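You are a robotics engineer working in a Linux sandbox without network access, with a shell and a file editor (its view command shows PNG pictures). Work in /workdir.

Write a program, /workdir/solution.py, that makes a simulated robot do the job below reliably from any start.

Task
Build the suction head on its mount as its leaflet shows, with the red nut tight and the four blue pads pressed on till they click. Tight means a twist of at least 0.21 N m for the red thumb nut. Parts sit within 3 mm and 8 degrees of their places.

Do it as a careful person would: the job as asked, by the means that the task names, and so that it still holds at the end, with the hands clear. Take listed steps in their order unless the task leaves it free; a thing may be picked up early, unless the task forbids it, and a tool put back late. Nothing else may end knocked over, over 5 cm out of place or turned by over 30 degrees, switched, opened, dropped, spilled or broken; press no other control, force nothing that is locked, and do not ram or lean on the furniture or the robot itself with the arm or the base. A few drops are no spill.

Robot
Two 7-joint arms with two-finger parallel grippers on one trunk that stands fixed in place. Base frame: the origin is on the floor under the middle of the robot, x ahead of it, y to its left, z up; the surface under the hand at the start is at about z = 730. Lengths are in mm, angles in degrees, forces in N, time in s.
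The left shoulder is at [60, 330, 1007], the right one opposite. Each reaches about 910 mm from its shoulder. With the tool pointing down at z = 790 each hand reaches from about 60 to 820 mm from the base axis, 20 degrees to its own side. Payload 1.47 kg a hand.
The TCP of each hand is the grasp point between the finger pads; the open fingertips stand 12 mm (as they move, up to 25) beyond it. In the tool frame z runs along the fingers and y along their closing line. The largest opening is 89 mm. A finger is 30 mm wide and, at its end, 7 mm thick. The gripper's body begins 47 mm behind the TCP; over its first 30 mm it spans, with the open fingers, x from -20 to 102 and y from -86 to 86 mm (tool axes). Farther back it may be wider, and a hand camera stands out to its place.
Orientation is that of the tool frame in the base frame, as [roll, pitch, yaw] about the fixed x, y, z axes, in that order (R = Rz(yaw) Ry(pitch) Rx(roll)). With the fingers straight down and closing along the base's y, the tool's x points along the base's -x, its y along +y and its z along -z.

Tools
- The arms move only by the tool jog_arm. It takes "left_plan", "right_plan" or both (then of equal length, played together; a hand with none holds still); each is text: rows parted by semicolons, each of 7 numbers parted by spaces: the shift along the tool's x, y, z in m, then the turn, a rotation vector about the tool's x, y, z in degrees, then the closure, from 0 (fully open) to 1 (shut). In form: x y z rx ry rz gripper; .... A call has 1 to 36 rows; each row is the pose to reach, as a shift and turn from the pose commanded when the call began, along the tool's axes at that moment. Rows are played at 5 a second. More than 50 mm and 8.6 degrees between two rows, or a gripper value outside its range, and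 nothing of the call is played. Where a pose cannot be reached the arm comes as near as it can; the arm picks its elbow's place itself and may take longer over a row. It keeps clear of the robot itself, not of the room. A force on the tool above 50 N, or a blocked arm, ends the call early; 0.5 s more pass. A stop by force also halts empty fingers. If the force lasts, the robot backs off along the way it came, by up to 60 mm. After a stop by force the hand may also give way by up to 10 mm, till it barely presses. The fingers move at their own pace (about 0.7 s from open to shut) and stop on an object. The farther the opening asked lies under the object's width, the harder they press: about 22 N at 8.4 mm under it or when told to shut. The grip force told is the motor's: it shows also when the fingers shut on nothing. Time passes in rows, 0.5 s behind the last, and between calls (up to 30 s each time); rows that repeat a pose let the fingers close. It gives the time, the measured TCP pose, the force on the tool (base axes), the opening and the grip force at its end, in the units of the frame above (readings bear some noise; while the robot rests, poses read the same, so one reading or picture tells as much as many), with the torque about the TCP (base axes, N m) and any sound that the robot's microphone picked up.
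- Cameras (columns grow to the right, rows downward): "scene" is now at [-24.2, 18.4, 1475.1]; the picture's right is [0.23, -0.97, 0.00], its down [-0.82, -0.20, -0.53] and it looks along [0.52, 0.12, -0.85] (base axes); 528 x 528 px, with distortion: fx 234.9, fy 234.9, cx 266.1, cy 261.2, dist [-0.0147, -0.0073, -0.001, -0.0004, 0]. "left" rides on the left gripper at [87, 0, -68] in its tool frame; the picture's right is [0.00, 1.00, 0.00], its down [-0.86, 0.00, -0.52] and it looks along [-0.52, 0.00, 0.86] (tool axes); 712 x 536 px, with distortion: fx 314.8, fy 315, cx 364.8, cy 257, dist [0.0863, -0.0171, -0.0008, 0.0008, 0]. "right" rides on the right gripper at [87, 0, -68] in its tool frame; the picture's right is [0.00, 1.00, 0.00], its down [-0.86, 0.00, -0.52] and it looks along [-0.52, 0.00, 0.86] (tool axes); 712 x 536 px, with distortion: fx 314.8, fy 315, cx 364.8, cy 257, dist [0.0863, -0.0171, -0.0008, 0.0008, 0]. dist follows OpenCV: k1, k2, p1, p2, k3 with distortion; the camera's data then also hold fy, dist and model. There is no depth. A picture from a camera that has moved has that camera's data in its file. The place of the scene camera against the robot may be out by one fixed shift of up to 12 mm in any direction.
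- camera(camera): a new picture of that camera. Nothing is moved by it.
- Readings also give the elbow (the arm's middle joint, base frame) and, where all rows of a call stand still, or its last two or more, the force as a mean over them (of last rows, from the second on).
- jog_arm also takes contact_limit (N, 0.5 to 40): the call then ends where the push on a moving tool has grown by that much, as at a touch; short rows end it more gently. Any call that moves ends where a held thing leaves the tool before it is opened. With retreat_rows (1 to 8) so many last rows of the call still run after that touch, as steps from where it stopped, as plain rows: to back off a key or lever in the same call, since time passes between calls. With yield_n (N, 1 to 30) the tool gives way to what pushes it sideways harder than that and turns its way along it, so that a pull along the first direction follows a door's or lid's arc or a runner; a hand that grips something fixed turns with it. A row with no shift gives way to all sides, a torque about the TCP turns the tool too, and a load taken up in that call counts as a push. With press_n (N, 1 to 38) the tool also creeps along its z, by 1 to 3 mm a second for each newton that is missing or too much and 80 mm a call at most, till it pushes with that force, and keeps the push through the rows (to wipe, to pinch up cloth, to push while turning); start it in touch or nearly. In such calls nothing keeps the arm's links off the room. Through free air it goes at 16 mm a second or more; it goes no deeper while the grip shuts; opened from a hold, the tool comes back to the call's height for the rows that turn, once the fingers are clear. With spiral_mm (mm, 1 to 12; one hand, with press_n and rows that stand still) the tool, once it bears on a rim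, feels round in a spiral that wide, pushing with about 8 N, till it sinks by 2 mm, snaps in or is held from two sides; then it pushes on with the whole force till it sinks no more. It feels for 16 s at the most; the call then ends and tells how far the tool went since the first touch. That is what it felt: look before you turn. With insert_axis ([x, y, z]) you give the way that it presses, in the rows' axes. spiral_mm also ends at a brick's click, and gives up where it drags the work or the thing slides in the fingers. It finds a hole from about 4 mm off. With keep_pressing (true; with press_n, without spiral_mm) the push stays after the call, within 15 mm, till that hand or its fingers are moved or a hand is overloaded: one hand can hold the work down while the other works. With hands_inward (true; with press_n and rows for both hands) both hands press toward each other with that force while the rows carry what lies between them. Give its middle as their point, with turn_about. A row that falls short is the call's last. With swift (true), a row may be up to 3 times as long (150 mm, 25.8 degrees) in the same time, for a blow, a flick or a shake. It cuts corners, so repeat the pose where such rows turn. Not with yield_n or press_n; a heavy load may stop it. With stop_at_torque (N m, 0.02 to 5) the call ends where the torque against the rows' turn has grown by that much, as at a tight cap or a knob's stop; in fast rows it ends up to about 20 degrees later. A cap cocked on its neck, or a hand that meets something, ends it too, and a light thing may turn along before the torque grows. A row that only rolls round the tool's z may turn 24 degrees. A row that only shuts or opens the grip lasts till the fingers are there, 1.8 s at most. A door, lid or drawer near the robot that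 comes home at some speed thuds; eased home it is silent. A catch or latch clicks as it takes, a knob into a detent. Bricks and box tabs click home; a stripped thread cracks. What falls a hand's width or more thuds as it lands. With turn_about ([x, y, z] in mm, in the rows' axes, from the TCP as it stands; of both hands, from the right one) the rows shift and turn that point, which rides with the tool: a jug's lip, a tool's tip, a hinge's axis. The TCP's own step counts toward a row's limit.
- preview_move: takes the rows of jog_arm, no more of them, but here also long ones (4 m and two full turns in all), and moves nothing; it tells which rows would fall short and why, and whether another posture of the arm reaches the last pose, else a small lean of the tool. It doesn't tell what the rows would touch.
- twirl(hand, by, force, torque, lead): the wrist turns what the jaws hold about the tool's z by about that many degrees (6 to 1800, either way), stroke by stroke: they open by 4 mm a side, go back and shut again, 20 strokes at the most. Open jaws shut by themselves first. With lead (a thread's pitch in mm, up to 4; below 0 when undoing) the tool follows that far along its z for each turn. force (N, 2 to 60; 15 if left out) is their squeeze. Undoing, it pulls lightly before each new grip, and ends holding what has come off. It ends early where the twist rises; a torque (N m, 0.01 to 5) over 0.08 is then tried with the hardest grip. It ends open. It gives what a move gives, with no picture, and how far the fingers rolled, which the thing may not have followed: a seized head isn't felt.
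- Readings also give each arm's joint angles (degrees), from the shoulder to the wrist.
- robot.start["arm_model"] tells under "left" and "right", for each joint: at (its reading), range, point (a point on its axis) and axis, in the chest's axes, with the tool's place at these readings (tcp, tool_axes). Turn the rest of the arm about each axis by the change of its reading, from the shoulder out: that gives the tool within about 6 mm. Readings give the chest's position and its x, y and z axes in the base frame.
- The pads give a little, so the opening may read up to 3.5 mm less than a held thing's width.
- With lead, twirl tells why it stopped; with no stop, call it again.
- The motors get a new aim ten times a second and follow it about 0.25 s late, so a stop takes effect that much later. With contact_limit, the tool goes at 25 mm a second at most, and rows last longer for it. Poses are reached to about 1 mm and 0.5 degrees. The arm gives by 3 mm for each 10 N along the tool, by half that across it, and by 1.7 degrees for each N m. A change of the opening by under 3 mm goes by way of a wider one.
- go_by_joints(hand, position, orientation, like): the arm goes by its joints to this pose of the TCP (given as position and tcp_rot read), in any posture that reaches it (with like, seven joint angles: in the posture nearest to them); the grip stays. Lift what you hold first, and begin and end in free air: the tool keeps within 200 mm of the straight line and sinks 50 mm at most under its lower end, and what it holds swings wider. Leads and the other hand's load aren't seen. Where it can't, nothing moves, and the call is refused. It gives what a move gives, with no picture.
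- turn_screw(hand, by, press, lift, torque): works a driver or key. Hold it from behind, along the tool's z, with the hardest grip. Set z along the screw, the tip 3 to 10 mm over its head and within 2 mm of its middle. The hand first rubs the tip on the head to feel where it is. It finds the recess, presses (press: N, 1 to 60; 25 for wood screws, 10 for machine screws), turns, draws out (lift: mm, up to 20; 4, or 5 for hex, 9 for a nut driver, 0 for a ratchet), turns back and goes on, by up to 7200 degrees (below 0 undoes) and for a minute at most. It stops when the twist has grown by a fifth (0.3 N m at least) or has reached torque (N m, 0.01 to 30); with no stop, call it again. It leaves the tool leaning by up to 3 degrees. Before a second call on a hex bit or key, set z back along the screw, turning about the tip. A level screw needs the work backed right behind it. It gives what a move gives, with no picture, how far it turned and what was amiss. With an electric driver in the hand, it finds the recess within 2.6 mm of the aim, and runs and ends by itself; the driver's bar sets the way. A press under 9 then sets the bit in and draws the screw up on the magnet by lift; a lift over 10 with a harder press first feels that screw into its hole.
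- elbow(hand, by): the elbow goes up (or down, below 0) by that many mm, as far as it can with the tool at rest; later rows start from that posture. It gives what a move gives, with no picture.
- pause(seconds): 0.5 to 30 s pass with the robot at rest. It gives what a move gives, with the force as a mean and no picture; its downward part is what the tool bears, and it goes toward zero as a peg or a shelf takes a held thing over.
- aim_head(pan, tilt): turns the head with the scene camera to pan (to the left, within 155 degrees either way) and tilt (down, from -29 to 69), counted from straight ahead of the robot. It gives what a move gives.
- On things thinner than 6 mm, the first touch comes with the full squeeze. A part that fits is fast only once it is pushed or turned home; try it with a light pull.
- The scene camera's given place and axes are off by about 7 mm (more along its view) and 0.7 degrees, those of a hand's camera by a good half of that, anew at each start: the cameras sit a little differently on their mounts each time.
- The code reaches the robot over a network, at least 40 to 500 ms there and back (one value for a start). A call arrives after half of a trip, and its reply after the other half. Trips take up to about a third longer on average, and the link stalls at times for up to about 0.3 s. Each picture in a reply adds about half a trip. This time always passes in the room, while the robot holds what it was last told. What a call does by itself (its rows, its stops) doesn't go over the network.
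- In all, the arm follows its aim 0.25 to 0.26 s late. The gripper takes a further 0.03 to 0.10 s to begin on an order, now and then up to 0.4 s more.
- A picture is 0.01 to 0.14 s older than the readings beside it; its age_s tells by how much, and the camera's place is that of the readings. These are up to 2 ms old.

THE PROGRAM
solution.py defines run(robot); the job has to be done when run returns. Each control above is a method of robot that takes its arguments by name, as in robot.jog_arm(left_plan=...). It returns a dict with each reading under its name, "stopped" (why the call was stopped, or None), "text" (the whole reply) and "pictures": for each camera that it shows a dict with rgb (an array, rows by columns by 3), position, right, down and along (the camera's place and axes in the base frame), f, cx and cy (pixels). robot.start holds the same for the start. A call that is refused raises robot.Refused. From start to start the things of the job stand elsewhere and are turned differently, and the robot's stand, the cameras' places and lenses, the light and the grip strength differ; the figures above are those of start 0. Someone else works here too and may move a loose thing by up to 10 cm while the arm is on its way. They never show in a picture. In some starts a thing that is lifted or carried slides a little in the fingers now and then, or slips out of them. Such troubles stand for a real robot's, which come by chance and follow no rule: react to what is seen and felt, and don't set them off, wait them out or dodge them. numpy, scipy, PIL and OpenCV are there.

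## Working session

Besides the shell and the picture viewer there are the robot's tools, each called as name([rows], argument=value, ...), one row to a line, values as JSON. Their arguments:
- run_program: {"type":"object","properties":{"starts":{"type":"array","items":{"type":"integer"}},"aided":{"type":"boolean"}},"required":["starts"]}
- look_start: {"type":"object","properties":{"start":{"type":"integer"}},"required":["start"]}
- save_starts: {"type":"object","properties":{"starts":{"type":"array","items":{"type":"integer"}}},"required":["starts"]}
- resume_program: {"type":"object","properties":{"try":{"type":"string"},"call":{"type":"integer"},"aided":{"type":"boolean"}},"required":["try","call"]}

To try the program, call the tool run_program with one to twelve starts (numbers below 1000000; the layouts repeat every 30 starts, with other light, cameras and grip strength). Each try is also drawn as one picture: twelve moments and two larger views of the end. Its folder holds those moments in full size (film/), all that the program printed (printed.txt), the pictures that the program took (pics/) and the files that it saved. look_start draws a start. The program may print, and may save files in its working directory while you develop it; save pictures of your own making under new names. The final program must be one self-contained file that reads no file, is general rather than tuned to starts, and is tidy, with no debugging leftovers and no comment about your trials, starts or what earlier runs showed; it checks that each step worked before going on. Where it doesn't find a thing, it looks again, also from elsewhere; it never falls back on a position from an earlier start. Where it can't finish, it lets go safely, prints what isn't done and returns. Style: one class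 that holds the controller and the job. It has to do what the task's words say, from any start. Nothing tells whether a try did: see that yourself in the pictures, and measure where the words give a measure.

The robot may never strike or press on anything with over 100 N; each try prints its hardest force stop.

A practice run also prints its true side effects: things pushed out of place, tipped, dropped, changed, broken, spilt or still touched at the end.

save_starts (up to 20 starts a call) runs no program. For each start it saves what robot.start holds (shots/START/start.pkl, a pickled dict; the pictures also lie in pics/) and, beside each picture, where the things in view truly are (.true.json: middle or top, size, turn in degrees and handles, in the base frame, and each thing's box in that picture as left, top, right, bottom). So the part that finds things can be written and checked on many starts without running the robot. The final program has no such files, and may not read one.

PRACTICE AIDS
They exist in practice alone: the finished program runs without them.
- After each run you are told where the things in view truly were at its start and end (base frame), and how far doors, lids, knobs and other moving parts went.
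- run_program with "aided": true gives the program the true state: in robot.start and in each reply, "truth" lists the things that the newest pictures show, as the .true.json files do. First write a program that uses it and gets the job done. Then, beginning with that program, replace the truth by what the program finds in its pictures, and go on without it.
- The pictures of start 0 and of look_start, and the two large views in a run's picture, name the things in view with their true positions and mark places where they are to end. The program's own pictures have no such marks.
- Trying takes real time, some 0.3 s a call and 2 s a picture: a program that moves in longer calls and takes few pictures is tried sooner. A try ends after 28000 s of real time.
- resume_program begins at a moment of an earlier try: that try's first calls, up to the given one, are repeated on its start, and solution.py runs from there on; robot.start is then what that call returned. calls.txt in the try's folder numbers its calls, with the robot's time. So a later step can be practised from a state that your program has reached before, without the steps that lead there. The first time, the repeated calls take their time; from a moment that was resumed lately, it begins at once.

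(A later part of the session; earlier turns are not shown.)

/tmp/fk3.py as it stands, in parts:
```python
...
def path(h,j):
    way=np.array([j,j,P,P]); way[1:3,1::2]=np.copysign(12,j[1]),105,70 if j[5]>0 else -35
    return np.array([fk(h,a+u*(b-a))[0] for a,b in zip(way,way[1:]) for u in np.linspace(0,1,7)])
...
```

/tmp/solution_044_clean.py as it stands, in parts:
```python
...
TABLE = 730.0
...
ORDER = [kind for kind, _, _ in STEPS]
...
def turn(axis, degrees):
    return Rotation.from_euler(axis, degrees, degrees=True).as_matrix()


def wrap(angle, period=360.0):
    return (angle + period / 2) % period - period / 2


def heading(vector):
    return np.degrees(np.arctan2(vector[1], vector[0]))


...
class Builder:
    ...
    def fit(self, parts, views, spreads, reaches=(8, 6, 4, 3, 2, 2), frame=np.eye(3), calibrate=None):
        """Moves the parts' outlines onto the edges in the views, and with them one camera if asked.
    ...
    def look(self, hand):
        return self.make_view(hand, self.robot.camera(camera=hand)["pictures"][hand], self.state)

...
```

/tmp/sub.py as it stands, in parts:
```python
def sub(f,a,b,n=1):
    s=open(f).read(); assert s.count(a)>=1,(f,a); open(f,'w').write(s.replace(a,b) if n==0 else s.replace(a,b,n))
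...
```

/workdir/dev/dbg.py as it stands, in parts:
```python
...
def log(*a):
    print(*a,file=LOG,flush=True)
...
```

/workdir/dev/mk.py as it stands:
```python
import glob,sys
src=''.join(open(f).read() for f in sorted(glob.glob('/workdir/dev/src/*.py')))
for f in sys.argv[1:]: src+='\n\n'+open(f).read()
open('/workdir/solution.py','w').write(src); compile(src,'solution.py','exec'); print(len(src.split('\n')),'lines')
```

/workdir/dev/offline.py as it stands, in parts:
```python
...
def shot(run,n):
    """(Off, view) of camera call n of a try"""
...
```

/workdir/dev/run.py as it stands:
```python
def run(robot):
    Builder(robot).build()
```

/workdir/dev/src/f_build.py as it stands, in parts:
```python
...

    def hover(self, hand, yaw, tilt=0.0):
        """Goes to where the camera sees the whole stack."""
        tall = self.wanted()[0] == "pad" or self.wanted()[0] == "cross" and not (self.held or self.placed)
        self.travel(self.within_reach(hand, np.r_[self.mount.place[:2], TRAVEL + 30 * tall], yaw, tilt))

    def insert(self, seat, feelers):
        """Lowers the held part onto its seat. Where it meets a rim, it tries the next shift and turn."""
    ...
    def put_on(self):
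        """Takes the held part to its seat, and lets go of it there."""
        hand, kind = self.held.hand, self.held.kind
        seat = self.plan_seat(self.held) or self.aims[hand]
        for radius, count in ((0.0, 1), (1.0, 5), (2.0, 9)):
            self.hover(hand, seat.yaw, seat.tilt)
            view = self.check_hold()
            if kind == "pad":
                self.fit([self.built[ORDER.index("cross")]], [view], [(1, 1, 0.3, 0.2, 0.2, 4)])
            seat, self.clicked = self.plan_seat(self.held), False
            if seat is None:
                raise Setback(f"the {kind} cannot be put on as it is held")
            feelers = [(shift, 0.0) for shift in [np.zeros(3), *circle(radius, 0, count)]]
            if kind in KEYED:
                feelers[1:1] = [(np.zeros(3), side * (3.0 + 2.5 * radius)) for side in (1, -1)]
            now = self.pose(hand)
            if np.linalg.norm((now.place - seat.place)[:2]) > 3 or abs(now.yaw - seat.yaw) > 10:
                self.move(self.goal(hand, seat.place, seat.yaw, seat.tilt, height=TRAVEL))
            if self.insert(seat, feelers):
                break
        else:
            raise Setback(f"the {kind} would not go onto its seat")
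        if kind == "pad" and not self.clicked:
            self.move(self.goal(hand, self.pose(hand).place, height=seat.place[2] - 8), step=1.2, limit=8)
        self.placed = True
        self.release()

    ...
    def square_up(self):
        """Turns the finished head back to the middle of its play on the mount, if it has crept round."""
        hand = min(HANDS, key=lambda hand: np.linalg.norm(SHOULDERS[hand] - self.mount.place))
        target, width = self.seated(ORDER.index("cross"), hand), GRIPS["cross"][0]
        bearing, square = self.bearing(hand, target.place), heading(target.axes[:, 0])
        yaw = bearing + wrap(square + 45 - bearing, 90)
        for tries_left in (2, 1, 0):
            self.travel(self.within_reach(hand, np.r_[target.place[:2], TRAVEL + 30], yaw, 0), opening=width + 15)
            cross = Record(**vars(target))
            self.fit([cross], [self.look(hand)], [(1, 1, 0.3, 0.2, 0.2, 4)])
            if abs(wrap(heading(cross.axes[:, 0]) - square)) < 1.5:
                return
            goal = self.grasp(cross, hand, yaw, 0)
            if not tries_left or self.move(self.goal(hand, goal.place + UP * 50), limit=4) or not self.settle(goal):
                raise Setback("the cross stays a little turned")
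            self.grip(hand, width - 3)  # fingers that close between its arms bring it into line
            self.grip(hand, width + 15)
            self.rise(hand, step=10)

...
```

```bash
cd /workdir; cat > /tmp/sq.py <<'EOF'
import sys; sys.path.insert(0,'/workdir/dev')
from offline import *
import re
res=[]
for s in (385,396,367,368,369,370):
    run=f'046_start{s}'; L=open(f'/workdir/runs/{run}/log.txt').read(); L=L[L.rfind('INSPECT'):]
    for n in map(int,re.findall(r'^(\d+) camera',L,re.M)):
        o,v=shot(run,n); m=o.mounts[v.hand]; sq=heading(m.axes[:,0])
        T=v.truth; T=T.get('things',T) if isinstance(T,dict) else T
        t=[t for t in T if 'cross' in t['name']][0]
        row=[]
        for st in (0,-3,3):
            c=Record(kind='cross',place=np.r_[m.place[:2],TABLE+71.7],axes=turn('z',st)@m.axes)
            o.fit([c],[v],[(1,1,0.3,0.2,0.2,4)]); row.append(f'{wrap(heading(c.axes[:,0])-sq):5.1f} s{c.score:.2f}')
        c=Record(kind='cross',place=np.r_[m.place[:2],TABLE+71.7],axes=m.axes)
        o.fit([c],[v],[(1,1,0.3,0.2,0.2,4)],(12,10,8,6,4,3,2,2)); row.append(f'wide {wrap(heading(c.axes[:,0])-sq):5.1f} s{c.score:.2f}')
        print(s,n,'true',wrap(t['yaw'],90),' | '.join(row))
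EOF
python3 /tmp/sq.py
```

```text
385 338 true 0.0  -0.3 s0.71 |  -0.5 s0.70 |   0.1 s0.67 | wide  -0.3 s0.71
385 340 true 0.0  -0.3 s0.70 |  -0.8 s0.60 |   0.1 s0.65 | wide  -0.3 s0.69
385 342 true 0.0  -0.3 s0.69 |  -1.1 s0.58 |  -0.0 s0.65 | wide  -0.4 s0.68
385 355 true -2.0  -2.2 s0.70 |  -2.3 s0.69 |   0.8 s0.42 | wide  -2.2 s0.70
385 357 true -2.0  -2.1 s0.68 |  -2.2 s0.70 |   0.9 s0.44 | wide  -2.2 s0.70
385 365 true 0.0  -0.0 s0.67 |  -0.9 s0.53 |   0.2 s0.68 | wide  -0.0 s0.67
385 367 true 0.0   0.0 s0.70 |  -0.8 s0.54 |   0.2 s0.69 | wide   0.1 s0.70
385 377 true 1.0   1.1 s0.70 |  -1.2 s0.46 |   1.2 s0.71 | wide   1.1 s0.70
385 379 true 1.0   1.1 s0.72 |  -0.8 s0.47 |   1.2 s0.71 | wide   1.2 s0.72
385 381 true 1.0   1.1 s0.68 |  -0.9 s0.46 |   1.3 s0.68 | wide   1.1 s0.69
396 372 true -2.0  -1.4 s0.68 |  -1.5 s0.67 |   0.1 s0.50 | wide  -1.4 s0.68
396 374 true -2.0  -1.3 s0.64 |  -1.7 s0.65 |   1.8 s0.40 | wide  -1.5 s0.67
396 376 true -2.0  -1.4 s0.66 |  -1.6 s0.65 |   1.9 s0.44 | wide  -1.4 s0.68
396 389 true -3.0  -3.1 s0.65 |  -3.3 s0.66 |   1.5 s0.42 | wide  -3.2 s0.65
396 391 true -3.0  -2.9 s0.60 |  -3.3 s0.65 |   1.1 s0.43 | wide  -3.3 s0.65
396 402 true -1.0  -0.5 s0.67 |  -1.3 s0.60 |  -0.0 s0.59 | wide  -0.5 s0.68
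396 404 true -1.0  -0.5 s0.66 |  -1.4 s0.55 |  -0.2 s0.62 | wide  -0.5 s0.67
396 417 true 1.0   1.3 s0.66 |  -1.1 s0.42 |   1.4 s0.66 | wide   1.3 s0.66
396 419 true 1.0   1.2 s0.66 |  -1.1 s0.47 |   1.5 s0.67 | wide   1.3 s0.68
396 421 true 1.0   1.1 s0.69 |  -1.3 s0.45 |   1.4 s0.66 | wide   1.3 s0.68
367 308 true 0.0   0.4 s0.69 |  -0.8 s0.60 |   0.7 s0.67 | wide   0.5 s0.69
367 310 true 0.0   0.3 s0.69 |  -0.4 s0.60 |   1.4 s0.50 | wide   0.4 s0.69
367 312 true 0.0   0.4 s0.67 |  -1.0 s0.49 |   1.3 s0.54 | wide   0.4 s0.67
367 322 true -3.0  -1.3 s0.51 |  -3.0 s0.70 |  -0.6 s0.51 | wide  -2.7 s0.62
367 324 true -3.0  -1.2 s0.54 |  -2.9 s0.70 |  -0.1 s0.50 | wide  -2.2 s0.57
367 326 true -3.0  -1.2 s0.55 |  -2.9 s0.66 |  -0.2 s0.52 | wide  -2.2 s0.56
367 339 true 2.0   1.8 s0.68 |  -0.8 s0.50 |   1.9 s0.66 | wide   1.9 s0.67
367 341 true 2.0   1.8 s0.66 |  -0.8 s0.46 |   1.9 s0.66 | wide   1.8 s0.66
367 349 true 0.0   0.3 s0.66 |  -0.4 s0.60 |   2.0 s0.52 | wide   0.3 s0.65
367 351 true 0.0   0.2 s0.67 |  -0.4 s0.60 |   1.8 s0.54 | wide   0.2 s0.67
368 319 true 0.0  -0.4 s0.69 |  -0.7 s0.63 |   0.2 s0.58 | wide  -0.4 s0.69
368 321 true 0.0  -0.3 s0.67 |  -0.7 s0.62 |   0.6 s0.51 | wide  -0.3 s0.67
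368 323 true 0.0  -0.3 s0.70 |  -0.6 s0.66 |   0.4 s0.54 | wide  -0.3 s0.69
368 334 true -3.0  -2.5 s0.56 |  -2.9 s0.69 |   1.0 s0.37 | wide  -2.9 s0.69
368 336 true -3.0  -2.6 s0.62 |  -2.9 s0.69 |   1.0 s0.38 | wide  -2.9 s0.70
368 347 true 0.0   0.1 s0.68 |  -0.4 s0.58 |   0.4 s0.57 | wide   0.1 s0.68
368 349 true 0.0   0.1 s0.68 |  -0.8 s0.52 |   0.7 s0.54 | wide   0.1 s0.66
368 358 true 2.0   1.8 s0.67 |  -0.8 s0.45 |   2.0 s0.66 | wide   1.8 s0.67
368 360 true 2.0   1.8 s0.69 |  -0.7 s0.45 |   1.9 s0.70 | wide   1.8 s0.70
368 369 true 0.0   0.2 s0.68 |  -0.6 s0.51 |   0.4 s0.63 | wide   0.2 s0.68
368 371 true 0.0   0.3 s0.71 |  -0.4 s0.58 |   0.5 s0.62 | wide   0.3 s0.70
369 303 true -1.0  -1.0 s0.69 |  -1.1 s0.68 |   0.4 s0.47 | wide  -1.0 s0.67
369 305 true -1.0  -0.8 s0.67 |  -1.0 s0.65 |   1.6 s0.47 | wide  -0.8 s0.68
369 307 true -1.0  -0.8 s0.68 |  -1.1 s0.64 |   1.6 s0.47 | wide  -0.8 s0.68
369 320 true -3.0  -0.8 s0.49 |  -3.1 s0.65 |   0.5 s0.46 | wide  -1.4 s0.52
369 322 true -3.0  -0.8 s0.48 |  -3.1 s0.65 |  -0.3 s0.47 | wide  -1.2 s0.50
369 324 true -3.0  -0.6 s0.48 |  -3.1 s0.68 |   0.0 s0.51 | wide  -1.3 s0.52
369 337 true 2.0   1.6 s0.66 |  -1.3 s0.46 |   1.8 s0.66 | wide   1.8 s0.65
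369 339 true 2.0   1.5 s0.62 |  -1.4 s0.47 |   1.9 s0.63 | wide   1.7 s0.65
369 347 true 0.0   0.3 s0.66 |  -1.5 s0.42 |   2.5 s0.44 | wide   0.3 s0.67
369 349 true 0.0   0.4 s0.72 |  -2.0 s0.43 |   2.3 s0.46 | wide   0.4 s0.70
370 350 true -2.0  -1.7 s0.71 |  -1.9 s0.71 |   1.7 s0.38 | wide  -1.9 s0.71
370 352 true -2.0  -1.9 s0.69 |  -2.0 s0.69 |   0.9 s0.46 | wide  -1.9 s0.70
370 360 true 0.0   0.0 s0.67 |  -0.6 s0.62 |   0.2 s0.70 | wide   0.0 s0.68
370 362 true 0.0   0.0 s0.69 |  -1.1 s0.53 |   0.2 s0.70 | wide   0.0 s0.68
370 374 true -3.0  -3.4 s0.70 |  -3.5 s0.70 |   0.5 s0.44 | wide  -3.5 s0.70
370 376 true -3.0  -3.3 s0.68 |  -3.5 s0.67 |   0.2 s0.48 | wide  -3.4 s0.67
370 384 true 0.0   0.2 s0.67 |  -0.5 s0.62 |   0.3 s0.68 | wide   0.2 s0.67
370 386 true 0.0   0.2 s0.68 |  -0.2 s0.63 |   0.3 s0.68 | wide   0.2 s0.69
370 399 true 1.0   0.7 s0.68 |  -0.4 s0.55 |   0.8 s0.69 | wide   0.8 s0.69
370 401 true 1.0   0.8 s0.67 |  -0.1 s0.60 |   0.9 s0.67 | wide   0.8 s0.69
370 403 true 1.0   0.8 s0.69 |   0.0 s0.60 |   0.8 s0.69 | wide   0.8 s0.69
```

```bash
cd /workdir; cat > /tmp/sq2.py <<'EOF'
import sys; sys.path.insert(0,'/workdir/dev')
from offline import *
import re
from multiprocessing import Pool
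def one(run):
    out=[]
    try: L=open(f'/workdir/runs/{run}/log.txt').read()
    except OSError: return out
    for n in map(int,re.findall(r'^(\d+) camera \w+\nHOLD pad',L,re.M)):
        try: o,v=shot(run,n)
        except Exception as e: continue
        if len(o.built)<7: continue
        T=v.truth
        if not T: continue
        T=T.get('things',T) if isinstance(T,dict) else T
        t=[t for t in T if 'cross' in t['name']]
        b=o.built[5]
        if not t or np.linalg.norm((v.tcp-b.place)[:2])>40: continue
        t=t[0]; fits=[]
        for st in (0,-3,3):
            c=Record(kind='cross',place=b.place.copy(),axes=turn('z',st)@b.axes)
            o.fit([c],[v],[(1,1,0.3,0.2,0.2,4)]); fits.append(c)
        best=max(fits,key=lambda c:c.score)
        out.append((run,n,wrap(t['yaw'],90),wrap(heading(fits[0].axes[:,0])-t['yaw'],90),fits[0].score,wrap(heading(best.axes[:,0])-t['yaw'],90),best.score))
    return out
runs=sorted(os.path.basename(os.path.dirname(f)) for f in glob.glob('/workdir/runs/*/log.txt'))[-60:]
with Pool(4) as p: R=sum(p.map(one,runs),[])
a=np.array([r[2:] for r in R]); print(len(R),'single rms/max',a[:,1].std(),abs(a[:,1]).max(),'multi',a[:,3].std(),abs(a[:,3]).max())
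for r in R:
    if abs(r[3])>0.8 or abs(r[5])>0.8: print(r[0],r[1],np.array(r[2:]))
EOF
timeout 400 python3 /tmp/sq2.py
```

```text
166 single rms/max 0.293340663799739 0.6663755646413136 multi 0.29516410054493186 0.6663755646413136
```

```bash
cd /workdir; python3 - <<'EOF'
exec(open('/tmp/sub.py').read())
sub(F,'''                self.fit([self.built[ORDER.index("cross")]], [view], [(1, 1, 0.3, 0.2, 0.2, 4)])
''','''                self.measure_cross(view)
''')
sub(F,'''    def hover(self, hand, yaw, tilt=0.0):''','''    def measure_cross(self, view):
        """Finds anew how the seated cross stands, for it has some play; gives its record."""
        step = ORDER.index("cross")
        last, fits = self.built[step], []
        for twist in (0, -3, 3):
            fits.append(Record(kind="cross", place=last.place, axes=turn("z", twist) @ last.axes))
            self.fit(fits[-1:], [view], [(1, 1, 0.3, 0.2, 0.2, 4)])
        self.built[step] = max(fits, key=lambda cross: cross.score)
        return self.built[step]

    def hover(self, hand, yaw, tilt=0.0):''')
sub(F,'''            cross = Record(**vars(target))
            self.fit([cross], [self.look(hand)], [(1, 1, 0.3, 0.2, 0.2, 4)])
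''','''            cross = self.measure_cross(self.look(hand))
''')
EOF
sed -n '1,30p;145,172p' dev/src/f_build.py; grep -n "self.built\[" dev/src/*.py
```

```text
    # ------------------------------------------------------------------ building

    def seated(self, step, hand=None):
        """The part of a step as it is to sit, by one hand's measure."""
        kind, height, _ = STEPS[step]
        base = self.mounts.get(hand, self.mount)
        place = base.place
        if kind == "pad":
            base = next((part for part in self.built if part.kind == "cross"), base)
            place = base.place + base.axes @ NIPPLES[step - ORDER.index("pad")]
        return Record(kind=kind, place=np.r_[place[:2], TABLE + height], axes=base.axes)

    def measure_cross(self, view):
        """Finds anew how the seated cross stands, for it has some play; gives its record."""
        step = ORDER.index("cross")
        last, fits = self.built[step], []
        for twist in (0, -3, 3):
            fits.append(Record(kind="cross", place=last.place, axes=turn("z", twist) @ last.axes))
            self.fit(fits[-1:], [view], [(1, 1, 0.3, 0.2, 0.2, 4)])
        self.built[step] = max(fits, key=lambda cross: cross.score)
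        return self.built[step]

    def hover(self, hand, yaw, tilt=0.0):
        """Goes to where the camera sees the whole stack."""
        tall = self.wanted()[0] == "pad" or self.wanted()[0] == "cross" and not (self.held or self.placed)
        self.travel(self.within_reach(hand, np.r_[self.mount.place[:2], TRAVEL + 30 * tall], yaw, tilt))

    def insert(self, seat, feelers):
        """Lowers the held part onto its seat. Where it meets a rim, it tries the next shift and turn."""
        hand, slide = seat.hand, STEPS[len(self.built)][2]
            if part and part.gap >= 4 and not (kind in ("nut", "pad") and fast):
                self.parts, self.placed = [*self.parts, part], False
                self.fetch(part, seen_by=[self.working_hand()])
                self.put_on()
        raise Setback(f"the {kind} is not on its seat")

    def square_up(self):
        """Turns the finished head back to the middle of its play on the mount, if it has crept round."""
        hand = min(HANDS, key=lambda hand: np.linalg.norm(SHOULDERS[hand] - self.mount.place))
        target, width = self.seated(ORDER.index("cross"), hand), GRIPS["cross"][0]
        bearing, square = self.bearing(hand, target.place), heading(target.axes[:, 0])
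        yaw = bearing + wrap(square + 45 - bearing, 90)
        for tries_left in (2, 1, 0):
            self.travel(self.within_reach(hand, np.r_[target.place[:2], TRAVEL + 30], yaw, 0), opening=width + 15)
            cross = self.measure_cross(self.look(hand))
            if abs(wrap(heading(cross.axes[:, 0]) - square)) < 1.5:
                return
            goal = self.grasp(cross, hand, yaw, 0)
            if not tries_left or self.move(self.goal(hand, goal.place + UP * 50), limit=4) or not self.settle(goal):
                raise Setback("the cross stays a little turned")
            self.grip(hand, width - 3)  # fingers that close between its arms bring it into line
            self.grip(hand, width + 15)
            self.rise(hand, step=10)

    def free_hands(self):
        """Lifts the hands clear of the work, and sets down what they hold."""
        if self.held:
            self.rise(self.held.hand, step=10)
dev/src/f_build.py:16:        last, fits = self.built[step], []
dev/src/f_build.py:20:        self.built[step] = max(fits, key=lambda cross: cross.score)
dev/src/f_build.py:21:        return self.built[step]
```

```bash
cd /workdir; python3 dev/mk.py dev/run.py; awk 'length>120' solution.py | wc -l; grep -n "pickle\|open(\|truth\|^class \|^def " solution.py; cp solution.py /tmp/solution_047_clean.py; rm -rf /tmp/src_047; cp -r dev/src /tmp/src_047; diff /tmp/solution_044_clean.py solution.py | head -70
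```

```text
1495 lines
0
64:def turn(axis, degrees):
68:def wrap(angle, period=360.0):
72:def heading(vector):
76:def circle(radius, height, count=24, shift=0.0):
81:def tool_axes(yaw, tilt, roll=0.0):
86:def angle_between(pose, goal):
90:def fingertip(width):
95:class Setback(Exception):
99:class Builder:
1493:def run(robot):
1274a1275,1284
>     def measure_cross(self, view):
>         """Finds anew how the seated cross stands, for it has some play; gives its record."""
>         step = ORDER.index("cross")
>         last, fits = self.built[step], []
>         for twist in (0, -3, 3):
>             fits.append(Record(kind="cross", place=last.place, axes=turn("z", twist) @ last.axes))
>             self.fit(fits[-1:], [view], [(1, 1, 0.3, 0.2, 0.2, 4)])
>         self.built[step] = max(fits, key=lambda cross: cross.score)
>         return self.built[step]
> 
1305c1315
<                 self.fit([self.built[ORDER.index("cross")]], [view], [(1, 1, 0.3, 0.2, 0.2, 4)])
---
>                 self.measure_cross(view)
1402a1413,1430
>     def square_up(self):
>         """Turns the finished head back to the middle of its play on the mount, if it has crept round."""
>         hand = min(HANDS, key=lambda hand: np.linalg.norm(SHOULDERS[hand] - self.mount.place))
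>         target, width = self.seated(ORDER.index("cross"), hand), GRIPS["cross"][0]
>         bearing, square = self.bearing(hand, target.place), heading(target.axes[:, 0])
>         yaw = bearing + wrap(square + 45 - bearing, 90)
>         for tries_left in (2, 1, 0):
>             self.travel(self.within_reach(hand, np.r_[target.place[:2], TRAVEL + 30], yaw, 0), opening=width + 15)
>             cross = self.measure_cross(self.look(hand))
>             if abs(wrap(heading(cross.axes[:, 0]) - square)) < 1.5:
>                 return
>             goal = self.grasp(cross, hand, yaw, 0)
>             if not tries_left or self.move(self.goal(hand, goal.place + UP * 50), limit=4) or not self.settle(goal):
>                 raise Setback("the cross stays a little turned")
>             self.grip(hand, width - 3)  # fingers that close between its arms bring it into line
>             self.grip(hand, width + 15)
>             self.rise(hand, step=10)
> 
1446a1475,1476
>                 if not self.wanted():
>                     self.square_up()
```

run_program(starts=[371,372,373,374,375,376,377,378,379,380,381,382])

```text
start 371: the program ran to its end; ended at 911 s after 373 calls; force stops 0; side effects: none; picture: runs/047_start371/film.png
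truly, at the start (base frame, mm): black coupling middle [440.0, 161.0, 773.0], turned 137.0 degrees; orange seal middle [285.0, 216.0, 748.0], turned -91.0 degrees; orange seal middle [283.0, 127.0, 748.0], turned -91.0 degrees; white filter middle [433.0, 44.0, 745.0], turned 2.0 degrees; green filter sleeve middle [591.0, 63.0, 745.0], turned -37.0 degrees; silver cross middle [522.0, -192.0, 741.0], turned -1.0 degrees; red thumb nut middle [361.0, 134.0, 737.0], turned -96.0 degrees; blue suction pad middle [516.0, 135.0, 743.0], turned 138.0 degrees; blue suction pad middle [370.0, 27.0, 751.0], turned 9.0 degrees; blue suction pad middle [554.0, -70.0, 743.0], turned -108.0 degrees; blue suction pad middle [288.0, -152.0, 743.0], turned -101.0 degrees; pad board middle [357.0, -74.0, 737.0], turned -95.0 degrees; seal board middle [284.0, 172.0, 741.0], turned -91.0 degrees; black thumb nut middle [410.0, 402.0, 737.0], turned 90.0 degrees; yellow limit sensor middle [350.0, -350.0, 743.0], turned -84.0 degrees; dock sign middle [335.0, 440.0, 757.0], turned -90.0 degrees
truly, at the end (base frame, mm): black coupling middle [495.0, 28.0, 785.0], turned -179.0 degrees; orange seal middle [496.0, 28.0, 799.0], turned -149.0 degrees; orange seal middle [495.0, 27.0, 764.0], turned -31.0 degrees; green filter sleeve middle [495.0, 29.0, 782.0], turned -36.0 degrees; silver cross middle [495.0, 28.0, 813.0], turned 0.0 degrees; red thumb nut middle [495.0, 28.0, 821.0], turned -142.0 degrees; blue suction pad middle [549.0, 28.0, 827.0], turned 84.0 degrees; blue suction pad middle [441.0, 28.0, 827.0], turned -6.0 degrees; blue suction pad middle [495.0, 82.0, 827.0], turned -33.0 degrees; blue suction pad middle [495.0, -26.0, 827.0], turned -132.0 degrees; dock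 sign middle [335.0, 440.0, 757.0], turned -90.0 degrees; black thumb nut middle [410.0, 477.0, 737.0], turned 90.0 degrees; black grip middle [345.0, -497.0, 743.0], turned 90.0 degrees; blue limit sensor middle [350.0, -424.0, 743.0], turned -96.0 degrees; black holder ring middle [488.0, 477.0, 740.0], turned 90.0 degrees; black thumb nut middle [410.0, 402.0, 737.0], turned 90.0 degrees
Setback: the fingers did not close on the pad
The suction head is built.

start 372: the program ran to its end; ended at 684 s after 311 calls; force stops 0; side effects: none; picture: runs/047_start372/film.png
truly, at the start (base frame, mm): black coupling middle [554.0, 140.0, 773.0], turned 92.0 degrees; orange seal middle [383.0, 204.0, 748.0], turned -87.0 degrees; orange seal middle [387.0, 114.0, 748.0], turned -87.0 degrees; white filter middle [468.0, 168.0, 745.0], turned 58.0 degrees; green filter sleeve middle [364.0, 25.0, 745.0], turned -80.0 degrees; silver cross middle [574.0, -297.0, 741.0], turned 83.0 degrees; red thumb nut middle [543.0, 9.0, 737.0], turned 44.0 degrees; blue suction pad middle [302.0, -281.0, 743.0], turned 93.0 degrees; blue suction pad middle [510.0, -158.0, 743.0], turned -111.0 degrees; blue suction pad middle [587.0, -139.0, 743.0], turned -25.0 degrees; blue suction pad middle [441.0, -175.0, 743.0], turned -94.0 degrees; black holder ring middle [570.0, 347.0, 740.0], turned 90.0 degrees; black holder ring middle [488.0, 347.0, 740.0], turned 90.0 degrees; black holder ring middle [570.0, 427.0, 740.0], turned 90.0 degrees; black holder ring middle [488.0, 427.0, 740.0], turned 90.0 degrees; black thumb nut middle [410.0, 352.0, 737.0], turned 90.0 degrees
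truly, at the end (base frame, mm): black coupling middle [495.0, -22.0, 785.0], turned 90.0 degrees; orange seal middle [495.0, -22.0, 799.0], turned -42.0 degrees; orange seal middle [495.0, -22.0, 764.0], turned -102.0 degrees; green filter sleeve middle [495.0, -23.0, 782.0], turned -65.0 degrees; silver cross middle [495.0, -21.0, 813.0], turned 180.0 degrees; red thumb nut middle [495.0, -22.0, 821.0], turned 27.0 degrees; blue suction pad middle [549.0, -22.0, 827.0], turned 97.0 degrees; blue suction pad middle [495.0, 33.0, 827.0], turned -111.0 degrees; blue suction pad middle [441.0, -21.0, 827.0], turned -45.0 degrees; blue suction pad middle [495.0, -75.0, 827.0], turned -48.0 degrees; blue limit sensor middle [350.0, -474.0, 743.0], turned -96.0 degrees; black grip middle [345.0, -547.0, 743.0], turned 90.0 degrees; white scale bar middle [430.0, -442.0, 737.0], turned -88.0 degrees; black thumb nut middle [410.0, 427.0, 737.0], turned 90.0 degrees; dock sign middle [335.0, 390.0, 757.0], turned -90.0 degrees; yellow limit sensor middle [350.0, -400.0, 743.0], turned -84.0 degrees
The suction head is built.

start 373: the program ran to its end; ended at 824 s after 325 calls; force stops 0; side effects: none; picture: runs/047_start373/film.png
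truly, at the start (base frame, mm): black coupling middle [680.0, 128.0, 773.0], turned 163.0 degrees; orange seal middle [514.0, 223.0, 748.0], turned -114.0 degrees; orange seal middle [477.0, 141.0, 748.0], turned -114.0 degrees; white filter middle [528.0, -21.0, 745.0], turned -101.0 degrees; green filter sleeve middle [678.0, 240.0, 745.0], turned -171.0 degrees; silver cross middle [575.0, -224.0, 741.0], turned 5.0 degrees; red thumb nut middle [604.0, 181.0, 737.0], turned 138.0 degrees; blue suction pad middle [633.0, -97.0, 743.0], turned 94.0 degrees; blue suction pad middle [726.0, -105.0, 743.0], turned -159.0 degrees; blue suction pad middle [688.0, -21.0, 743.0], turned 58.0 degrees; blue suction pad middle [493.0, 46.0, 743.0], turned 155.0 degrees; pad board middle [460.0, -107.0, 737.0], turned -90.0 degrees; yellow limit sensor middle [450.0, -350.0, 743.0], turned -84.0 degrees; seal board middle [495.0, 182.0, 741.0], turned -114.0 degrees; dock sign middle [435.0, 440.0, 757.0], turned -90.0 degrees; sign foot middle [435.0, 440.0, 739.0], turned -90.0 degrees
truly, at the end (base frame, mm): black coupling middle [595.0, 28.0, 785.0], turned -179.0 degrees; orange seal middle [595.0, 28.0, 764.0], turned -144.0 degrees; green filter sleeve middle [594.0, 28.0, 782.0], turned 174.0 degrees; silver cross middle [595.0, 28.0, 813.0], turned 0.0 degrees; red thumb nut middle [595.0, 28.0, 821.0], turned 72.0 degrees; blue suction pad middle [541.0, 28.0, 827.0], turned 138.0 degrees; blue suction pad middle [649.0, 28.0, 827.0], turned -160.0 degrees; blue suction pad middle [595.0, -26.0, 827.0], turned 87.0 degrees; blue suction pad middle [595.0, 82.0, 827.0], turned 139.0 degrees; dock sign middle [435.0, 440.0, 757.0], turned -90.0 degrees;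 black grip middle [445.0, -497.0, 743.0], turned 90.0 degrees; blue limit sensor middle [450.0, -424.0, 743.0], turned -96.0 degrees; sign foot middle [435.0, 440.0, 739.0], turned -90.0 degrees; black thumb nut middle [510.0, 477.0, 737.0], turned 90.0 degrees; yellow limit sensor middle [450.0, -350.0, 743.0], turned -84.0 degrees; black thumb nut middle [510.0, 402.0, 737.0], turned 90.0 degrees
Setback: the fingers did not close on the filter
The suction head is built.

start 374: the program ran to its end; ended at 692 s after 320 calls; force stops 0; side effects: none; picture: runs/047_start374/film.png
truly, at the start (base frame, mm): black coupling middle [674.0, 224.0, 773.0], turned -73.0 degrees; orange seal middle [471.0, 370.0, 748.0], turned -91.0 degrees; orange seal middle [470.0, 280.0, 748.0], turned -91.0 degrees; white filter middle [709.0, 340.0, 745.0], turned -91.0 degrees; green filter sleeve middle [429.0, 162.0, 745.0], turned 173.0 degrees; silver cross middle [596.0, -48.0, 741.0], turned 147.0 degrees; red thumb nut middle [373.0, 75.0, 737.0], turned 116.0 degrees; blue suction pad middle [380.0, 277.0, 743.0], turned 167.0 degrees; blue suction pad middle [575.0, 257.0, 743.0], turned 26.0 degrees; blue suction pad middle [410.0, -75.0, 743.0], turned -139.0 degrees; blue suction pad middle [378.0, -4.0, 743.0], turned 88.0 degrees; pad board middle [460.0, -7.0, 737.0], turned -90.0 degrees; yellow limit sensor middle [450.0, -250.0, 743.0], turned -84.0 degrees; white scale bar middle [530.0, -292.0, 737.0], turned -88.0 degrees; dock sign middle [435.0, 540.0, 757.0], turned -90.0 degrees; seal board middle [470.0, 325.0, 741.0], turned -91.0 degrees
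truly, at the end (base frame, mm): black coupling middle [595.0, 128.0, 785.0], turned -89.0 degrees; green filter sleeve middle [596.0, 128.0, 782.0], turned -171.0 degrees; silver cross middle [596.0, 128.0, 813.0], turned -179.0 degrees; red thumb nut middle [595.0, 128.0, 821.0], turned 78.0 degrees; blue suction pad middle [597.0, 74.0, 827.0], turned 122.0 degrees; blue suction pad middle [594.0, 182.0, 827.0], turned 14.0 degrees; blue suction pad middle [649.0, 129.0, 827.0], turned -152.0 degrees; blue suction pad middle [542.0, 127.0, 827.0], turned 119.0 degrees; dock sign middle [435.0, 540.0, 757.0], turned -90.0 degrees; sign foot middle [435.0, 540.0, 739.0], turned -90.0 degrees; slide rail middle [417.0, -564.0, 737.0], turned -91.0 degrees; black grip middle [445.0, -397.0, 743.0], turned 90.0 degrees; black thumb nut middle [510.0, 502.0, 737.0], turned 90.0 degrees; slide rail middle [473.0, -576.0, 737.0], turned -89.0 degrees; black thumb nut middle [510.0, 577.0, 737.0], turned 90.0 degrees; blue limit sensor middle [450.0, -324.0, 743.0], turned -96.0 degrees
The suction head is built.

start 375: the program ran to its end; ended at 762 s after 280 calls; force stops 0; side effects: none; picture: runs/047_start375/film.png
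truly, at the start (base frame, mm): black coupling middle [690.0, -137.0, 773.0], turned -93.0 degrees; orange seal middle [459.0, 124.0, 748.0], turned -85.0 degrees; orange seal middle [467.0, 34.0, 748.0], turned -85.0 degrees; white filter middle [664.0, -49.0, 745.0], turned -81.0 degrees; green filter sleeve middle [387.0, -47.0, 745.0], turned -89.0 degrees; silver cross middle [636.0, -304.0, 741.0], turned 171.0 degrees; red thumb nut middle [678.0, 108.0, 737.0], turned -121.0 degrees; blue suction pad middle [395.0, -239.0, 743.0], turned 143.0 degrees; blue suction pad middle [551.0, 98.0, 743.0], turned 19.0 degrees; blue suction pad middle [365.0, 58.0, 743.0], turned 5.0 degrees; blue suction pad middle [512.0, -226.0, 743.0], turned -50.0 degrees; seal board middle [463.0, 79.0, 741.0], turned -85.0 degrees; dock sign middle [435.0, 340.0, 757.0], turned -90.0 degrees; black thumb nut middle [510.0, 302.0, 737.0], turned 90.0 degrees; pad board middle [460.0, -207.0, 737.0], turned -90.0 degrees; sign foot middle [435.0, 340.0, 739.0], turned -90.0 degrees
truly, at the end (base frame, mm): black coupling middle [595.0, -71.0, 785.0], turned -179.0 degrees; orange seal middle [595.0, -71.0, 799.0], turned -115.0 degrees; orange seal middle [595.0, -71.0, 764.0], turned -99.0 degrees; green filter sleeve middle [595.0, -71.0, 782.0], turned -103.0 degrees; silver cross middle [595.0, -71.0, 813.0], turned -180.0 degrees; red thumb nut middle [595.0, -71.0, 821.0], turned -170.0 degrees; blue suction pad middle [595.0, -125.0, 827.0], turned -172.0 degrees; blue suction pad middle [541.0, -71.0, 827.0], turned 17.0 degrees; blue suction pad middle [649.0, -71.0, 827.0], turned -25.0 degrees; blue suction pad middle [594.0, -17.0, 827.0], turned 13.0 degrees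; blue limit sensor middle [450.0, -524.0, 743.0], turned -96.0 degrees; yellow limit sensor middle [450.0, -450.0, 743.0], turned -84.0 degrees; black grip middle [445.0, -597.0, 743.0], turned 90.0 degrees; dock beam middle [460.0, 602.0, 747.0], turned -90.0 degrees; dock sign middle [435.0, 340.0, 757.0], turned -90.0 degrees; white scale bar middle [530.0, -492.0, 737.0], turned -88.0 degrees
The suction head is built.

start 376: the program ran to its end; ended at 847 s after 338 calls; force stops 0; side effects: none; picture: runs/047_start376/film.png
truly, at the start (base frame, mm): black coupling middle [589.0, 186.0, 773.0], turned 109.0 degrees; orange seal middle [500.0, 288.0, 748.0], turned -90.0 degrees; orange seal middle [500.0, 198.0, 748.0], turned -90.0 degrees; white filter middle [447.0, 119.0, 745.0], turned -18.0 degrees; green filter sleeve middle [421.0, 303.0, 745.0], turned 69.0 degrees; silver cross middle [663.0, -40.0, 741.0], turned 158.0 degrees; red thumb nut middle [713.0, 270.0, 737.0], turned 66.0 degrees; blue suction pad middle [435.0, -13.0, 743.0], turned 124.0 degrees; blue suction pad middle [662.0, -189.0, 743.0], turned 120.0 degrees; blue suction pad middle [514.0, -207.0, 743.0], turned -51.0 degrees; blue suction pad middle [517.0, 119.0, 743.0], turned 137.0 degrees; dock sign middle [485.0, 490.0, 757.0], turned -90.0 degrees; sign foot middle [485.0, 490.0, 739.0], turned -90.0 degrees; black thumb nut middle [560.0, 452.0, 737.0], turned 90.0 degrees; black thumb nut middle [560.0, 527.0, 737.0], turned 90.0 degrees; seal board middle [500.0, 243.0, 741.0], turned -90.0 degrees
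truly, at the end (base frame, mm): black coupling middle [645.0, 78.0, 785.0], turned 89.0 degrees; orange seal middle [646.0, 77.0, 799.0], turned 165.0 degrees; orange seal middle [646.0, 78.0, 764.0], turned -92.0 degrees; green filter sleeve middle [646.0, 77.0, 782.0], turned 38.0 degrees; silver cross middle [646.0, 78.0, 813.0], turned 178.0 degrees; red thumb nut middle [645.0, 78.0, 821.0], turned -53.0 degrees; blue suction pad middle [592.0, 79.0, 827.0], turned 137.0 degrees; blue suction pad middle [644.0, 24.0, 827.0], turned 163.0 degrees; blue suction pad middle [700.0, 76.0, 827.0], turned -30.0 degrees; blue suction pad middle [647.0, 132.0, 827.0], turned 150.0 degrees; dock sign middle [485.0, 490.0, 757.0], turned -90.0 degrees; sign foot middle [485.0, 490.0, 739.0], turned -90.0 degrees; black grip middle [495.0, -447.0, 743.0], turned 90.0 degrees; slide rail middle [467.0, -614.0, 737.0], turned -91.0 degrees; blue limit sensor middle [500.0, -374.0, 743.0], turned -96.0 degrees; black thumb nut middle [560.0, 527.0, 737.0], turned 90.0 degrees
Setback: the fingers did not close on the nut
The suction head is built.

start 377: the program ran to its end; ended at 729 s after 334 calls; force stops 0; side effects: none; picture: runs/047_start377/film.png
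truly, at the start (base frame, mm): black coupling middle [622.0, 126.0, 773.0], turned -147.0 degrees; orange seal middle [304.0, 190.0, 748.0], turned -93.0 degrees; orange seal middle [300.0, 100.0, 748.0], turned -93.0 degrees; white filter middle [486.0, 92.0, 745.0], turned -77.0 degrees; green filter sleeve middle [600.0, -43.0, 745.0], turned -174.0 degrees; silver cross middle [543.0, -159.0, 741.0], turned -87.0 degrees; red thumb nut middle [526.0, 199.0, 737.0], turned 38.0 degrees; blue suction pad middle [399.0, 17.0, 743.0], turned -144.0 degrees; blue suction pad middle [291.0, -143.0, 743.0], turned 52.0 degrees; blue suction pad middle [301.0, 20.0, 743.0], turned -172.0 degrees; blue suction pad middle [303.0, -307.0, 743.0], turned 42.0 degrees; pad board middle [360.0, -157.0, 737.0], turned -90.0 degrees; seal board middle [302.0, 145.0, 741.0], turned -93.0 degrees; black holder ring middle [488.0, 347.0, 740.0], turned 90.0 degrees; black thumb nut middle [410.0, 352.0, 737.0], turned 90.0 degrees; dock sign middle [335.0, 390.0, 757.0], turned -90.0 degrees
truly, at the end (base frame, mm): black coupling middle [495.0, -22.0, 785.0], turned -89.0 degrees; orange seal middle [496.0, -23.0, 764.0], turned -31.0 degrees; green filter sleeve middle [495.0, -21.0, 782.0], turned -138.0 degrees; silver cross middle [496.0, -21.0, 813.0], turned -89.0 degrees; red thumb nut middle [495.0, -22.0, 821.0], turned -30.0 degrees; blue suction pad middle [495.0, 33.0, 827.0], turned 155.0 degrees; blue suction pad middle [496.0, -75.0, 827.0], turned 52.0 degrees; blue suction pad middle [442.0, -22.0, 827.0], turned -142.0 degrees; blue suction pad middle [550.0, -21.0, 827.0], turned 87.0 degrees; blue limit sensor middle [350.0, -474.0, 743.0], turned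 -96.0 degrees; black grip middle [345.0, -547.0, 743.0], turned 90.0 degrees; black thumb nut middle [410.0, 427.0, 737.0], turned 90.0 degrees; white scale bar middle [430.0, -442.0, 737.0], turned -88.0 degrees; dock sign middle [335.0, 390.0, 757.0], turned -90.0 degrees; yellow limit sensor middle [350.0, -400.0, 743.0], turned -84.0 degrees; black holder ring middle [488.0, 427.0, 740.0], turned 90.0 degrees
Setback: the fingers did not close on the sleeve
The suction head is built.

start 378: the program ran to its end; ended at 747 s after 330 calls; force stops 0; side effects: none; picture: runs/047_start378/film.png
truly, at the start (base frame, mm): black coupling middle [583.0, 91.0, 773.0], turned -111.0 degrees; orange seal middle [326.0, 123.0, 748.0], turned -90.0 degrees; orange seal middle [325.0, 33.0, 748.0], turned -90.0 degrees; white filter middle [339.0, 224.0, 745.0], turned -180.0 degrees; green filter sleeve middle [426.0, 72.0, 745.0], turned 81.0 degrees; silver cross middle [485.0, -335.0, 741.0], turned -177.0 degrees; red thumb nut middle [429.0, 4.0, 737.0], turned -104.0 degrees; blue suction pad middle [435.0, -160.0, 743.0], turned -61.0 degrees; blue suction pad middle [582.0, -206.0, 743.0], turned 120.0 degrees; blue suction pad middle [288.0, -134.0, 743.0], turned -54.0 degrees; blue suction pad middle [327.0, -63.0, 743.0], turned 145.0 degrees; black holder ring middle [488.0, 297.0, 740.0], turned 90.0 degrees; black thumb nut middle [410.0, 302.0, 737.0], turned 90.0 degrees; black holder ring middle [570.0, 297.0, 740.0], turned 90.0 degrees; black holder ring middle [488.0, 377.0, 740.0], turned 90.0 degrees; dock sign middle [335.0, 340.0, 757.0], turned -90.0 degrees
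truly, at the end (base frame, mm): black coupling middle [495.0, -72.0, 785.0], turned -89.0 degrees; orange seal middle [496.0, -72.0, 799.0], turned -60.0 degrees; orange seal middle [495.0, -72.0, 764.0], turned -90.0 degrees; green filter sleeve middle [495.0, -71.0, 782.0], turned 82.0 degrees; silver cross middle [495.0, -72.0, 813.0], turned -90.0 degrees; red thumb nut middle [495.0, -72.0, 821.0], turned 172.0 degrees; blue suction pad middle [494.0, -18.0, 827.0], turned -16.0 degrees; blue suction pad middle [441.0, -72.0, 827.0], turned 105.0 degrees; blue suction pad middle [549.0, -71.0, 827.0], turned -68.0 degrees; blue suction pad middle [495.0, -126.0, 827.0], turned 116.0 degrees; blue limit sensor middle [350.0, -524.0, 743.0], turned -96.0 degrees; yellow limit sensor middle [350.0, -450.0, 743.0], turned -84.0 degrees; white scale bar middle [430.0, -492.0, 737.0], turned -88.0 degrees; dock beam middle [360.0, 602.0, 747.0], turned -90.0 degrees; black grip middle [345.0, -597.0, 743.0], turned 90.0 degrees; black thumb nut middle [410.0, 377.0, 737.0], turned 90.0 degrees
The suction head is built.

start 379: the program ran to its end; ended at 1003 s after 411 calls; force stops 0; side effects: none; picture: runs/047_start379/film.png
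truly, at the start (base frame, mm): black coupling middle [533.0, 36.0, 773.0], turned -66.0 degrees; orange seal middle [386.0, 149.0, 748.0], turned -82.0 degrees; orange seal middle [399.0, 60.0, 748.0], turned -82.0 degrees; white filter middle [656.0, 114.0, 745.0], turned -69.0 degrees; green filter sleeve middle [511.0, 142.0, 745.0], turned 175.0 degrees; silver cross middle [561.0, -257.0, 741.0], turned 51.0 degrees; red thumb nut middle [292.0, 122.0, 737.0], turned -55.0 degrees; blue suction pad middle [630.0, -61.0, 743.0], turned 28.0 degrees; blue suction pad middle [363.0, -88.0, 743.0], turned -97.0 degrees; blue suction pad middle [485.0, -68.0, 743.0], turned -107.0 degrees; blue suction pad middle [346.0, -196.0, 743.0], turned 45.0 degrees; pad board middle [418.0, -266.0, 737.0], turned -90.0 degrees; black holder ring middle [538.0, 297.0, 740.0], turned 90.0 degrees; black holder ring middle [620.0, 297.0, 740.0], turned 90.0 degrees; black thumb nut middle [460.0, 302.0, 737.0], turned 90.0 degrees; black holder ring middle [538.0, 377.0, 740.0], turned 90.0 degrees
truly, at the end (base frame, mm): black coupling middle [545.0, -72.0, 785.0], turned -90.0 degrees; orange seal middle [545.0, -71.0, 799.0], turned -96.0 degrees; orange seal middle [546.0, -72.0, 764.0], turned -99.0 degrees; green filter sleeve middle [546.0, -72.0, 782.0], turned 160.0 degrees; silver cross middle [546.0, -71.0, 813.0], turned 89.0 degrees; red thumb nut middle [545.0, -72.0, 821.0], turned -132.0 degrees; blue suction pad middle [545.0, -125.0, 827.0], turned -3.0 degrees; blue suction pad middle [492.0, -71.0, 827.0], turned -112.0 degrees; blue suction pad middle [546.0, -18.0, 827.0], turned -111.0 degrees; blue suction pad middle [600.0, -72.0, 827.0],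 turned -107.0 degrees; blue limit sensor middle [400.0, -524.0, 743.0], turned -96.0 degrees; yellow limit sensor middle [400.0, -450.0, 743.0], turned -84.0 degrees; dock beam middle [410.0, 602.0, 747.0], turned -90.0 degrees; white scale bar middle [480.0, -492.0, 737.0], turned -88.0 degrees; black grip middle [395.0, -597.0, 743.0], turned 90.0 degrees; beam rest middle [410.0, 602.0, 736.0], turned -90.0 degrees
Setback: the pad slipped out of the fingers
Setback: the fingers did not close on the pad
The suction head is built.

start 380: the program ran to its end; ended at 789 s after 307 calls; force stops 0; side effects: none; picture: runs/047_start380/film.png
truly, at the start (base frame, mm): black coupling middle [330.0, 52.0, 773.0], turned -173.0 degrees; orange seal middle [356.0, 231.0, 748.0], turned -81.0 degrees; orange seal middle [370.0, 142.0, 748.0], turned -81.0 degrees; white filter middle [564.0, 159.0, 745.0], turned -133.0 degrees; green filter sleeve middle [462.0, 269.0, 745.0], turned -76.0 degrees; silver cross middle [491.0, -232.0, 741.0], turned 90.0 degrees; red thumb nut middle [266.0, 235.0, 737.0], turned -127.0 degrees; blue suction pad middle [282.0, -288.0, 743.0], turned 45.0 degrees; blue suction pad middle [562.0, 5.0, 743.0], turned 51.0 degrees; blue suction pad middle [282.0, -23.0, 743.0], turned -98.0 degrees; blue suction pad middle [480.0, 131.0, 743.0], turned -134.0 degrees; black thumb nut middle [410.0, 402.0, 737.0], turned 90.0 degrees; black holder ring middle [488.0, 397.0, 740.0], turned 90.0 degrees; dock sign middle [335.0, 440.0, 757.0], turned -90.0 degrees; sign foot middle [335.0, 440.0, 739.0], turned -90.0 degrees; seal board middle [363.0, 186.0, 741.0], turned -81.0 degrees
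truly, at the end (base frame, mm): black coupling middle [495.0, 28.0, 785.0], turned -179.0 degrees; orange seal middle [495.0, 28.0, 764.0], turned -20.0 degrees; green filter sleeve middle [495.0, 28.0, 782.0], turned -105.0 degrees; silver cross middle [496.0, 29.0, 813.0], turned 91.0 degrees; red thumb nut middle [495.0, 28.0, 821.0], turned 140.0 degrees; blue suction pad middle [550.0, 29.0, 827.0], turned 91.0 degrees; blue suction pad middle [442.0, 28.0, 827.0], turned 46.0 degrees; blue suction pad middle [496.0, -25.0, 827.0], turned -82.0 degrees; blue suction pad middle [495.0, 83.0, 827.0], turned -177.0 degrees; dock sign middle [335.0, 440.0, 757.0], turned -90.0 degrees; black grip middle [345.0, -497.0, 743.0], turned 90.0 degrees; black thumb nut middle [410.0, 477.0, 737.0], turned 90.0 degrees; blue limit sensor middle [350.0, -424.0, 743.0], turned -96.0 degrees; black holder ring middle [488.0, 477.0, 740.0], turned 90.0 degrees; black thumb nut middle [410.0, 402.0, 737.0], turned 90.0 degrees; sign foot middle [335.0, 440.0, 739.0], turned -90.0 degrees
The suction head is built.

start 381: the program ran to its end; ended at 700 s after 298 calls; force stops 0; side effects: none; picture: runs/047_start381/film.png
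truly, at the start (base frame, mm): black coupling middle [650.0, 75.0, 773.0], turned -101.0 degrees; orange seal middle [373.0, 205.0, 748.0], turned -89.0 degrees; orange seal middle [374.0, 115.0, 748.0], turned -89.0 degrees; white filter middle [569.0, 238.0, 745.0], turned -172.0 degrees; green filter sleeve middle [507.0, 62.0, 745.0], turned -153.0 degrees; silver cross middle [567.0, -233.0, 741.0], turned -78.0 degrees; red thumb nut middle [488.0, -73.0, 737.0], turned -141.0 degrees; blue suction pad middle [331.0, 45.0, 743.0], turned -92.0 degrees; blue suction pad middle [630.0, -68.0, 743.0], turned -163.0 degrees; blue suction pad middle [334.0, -229.0, 743.0], turned -62.0 degrees; blue suction pad middle [349.0, -119.0, 743.0], turned 15.0 degrees; black holder ring middle [538.0, 347.0, 740.0], turned 90.0 degrees; black thumb nut middle [460.0, 352.0, 737.0], turned 90.0 degrees; black holder ring middle [620.0, 347.0, 740.0], turned 90.0 degrees; pad board middle [410.0, -157.0, 737.0], turned -90.0 degrees; black holder ring middle [538.0, 427.0, 740.0], turned 90.0 degrees
truly, at the end (base frame, mm): black coupling middle [545.0, -22.0, 785.0], turned -88.0 degrees; orange seal middle [544.0, -22.0, 764.0], turned -28.0 degrees; green filter sleeve middle [546.0, -22.0, 782.0], turned -152.0 degrees; silver cross middle [546.0, -22.0, 813.0], turned 1.0 degrees; red thumb nut middle [545.0, -22.0, 821.0], turned -88.0 degrees; blue suction pad middle [547.0, -76.0, 827.0], turned -75.0 degrees; blue suction pad middle [545.0, 32.0, 827.0], turned -55.0 degrees; blue suction pad middle [600.0, -21.0, 827.0], turned -46.0 degrees; blue suction pad middle [492.0, -23.0, 827.0], turned 32.0 degrees; blue limit sensor middle [400.0, -474.0,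 743.0], turned -96.0 degrees; dock sign middle [385.0, 390.0, 757.0], turned -90.0 degrees; black grip middle [395.0, -547.0, 743.0], turned 90.0 degrees; yellow limit sensor middle [400.0, -400.0, 743.0], turned -84.0 degrees; black thumb nut middle [460.0, 427.0, 737.0], turned 90.0 degrees; white scale bar middle [480.0, -442.0, 737.0], turned -88.0 degrees; sign foot middle [385.0, 390.0, 739.0], turned -90.0 degrees
The suction head is built.

start 382: the program ran to its end; ended at 784 s after 326 calls; force stops 0; side effects: none; picture: runs/047_start382/film.png
truly, at the start (base frame, mm): black coupling middle [572.0, 70.0, 773.0], turned 68.0 degrees; orange seal middle [447.0, 255.0, 748.0], turned -84.0 degrees; orange seal middle [456.0, 166.0, 748.0], turned -84.0 degrees; white filter middle [291.0, 243.0, 745.0], turned 61.0 degrees; green filter sleeve middle [418.0, 59.0, 745.0], turned 62.0 degrees; silver cross middle [528.0, -236.0, 741.0], turned -87.0 degrees; red thumb nut middle [341.0, 51.0, 737.0], turned 5.0 degrees; blue suction pad middle [273.0, 102.0, 743.0], turned -104.0 degrees; blue suction pad middle [576.0, -10.0, 743.0], turned 96.0 degrees; blue suction pad middle [629.0, -92.0, 743.0], turned -72.0 degrees; blue suction pad middle [434.0, -85.0, 743.0], turned 148.0 degrees; seal board middle [451.0, 211.0, 741.0], turned -84.0 degrees; pad board middle [360.0, -107.0, 737.0], turned -90.0 degrees; black holder ring middle [488.0, 397.0, 740.0], turned 90.0 degrees; black thumb nut middle [410.0, 402.0, 737.0], turned 90.0 degrees; black holder ring middle [570.0, 397.0, 740.0], turned 90.0 degrees
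truly, at the end (base frame, mm): black coupling middle [495.0, 28.0, 785.0], turned 91.0 degrees; orange seal middle [495.0, 28.0, 764.0], turned -98.0 degrees; green filter sleeve middle [495.0, 28.0, 782.0], turned 95.0 degrees; silver cross middle [495.0, 29.0, 813.0], turned -90.0 degrees; red thumb nut middle [495.0, 28.0, 821.0], turned -108.0 degrees; blue suction pad middle [549.0, 29.0, 827.0], turned -136.0 degrees; blue suction pad middle [495.0, 83.0, 827.0], turned -127.0 degrees; blue suction pad middle [496.0, -25.0, 827.0], turned -146.0 degrees; blue suction pad middle [441.0, 28.0, 827.0], turned 163.0 degrees; dock sign middle [335.0, 440.0, 757.0], turned -90.0 degrees; black thumb nut middle [410.0, 477.0, 737.0], turned 90.0 degrees; black grip middle [345.0, -497.0, 743.0], turned 90.0 degrees; blue limit sensor middle [350.0, -424.0, 743.0], turned -96.0 degrees; black holder ring middle [488.0, 477.0, 740.0], turned 90.0 degrees; black thumb nut middle [410.0, 402.0, 737.0], turned 90.0 degrees; sign foot middle [335.0, 440.0, 739.0], turned -90.0 degrees
Setback: the cross slipped out of the fingers
The suction head is built.
```

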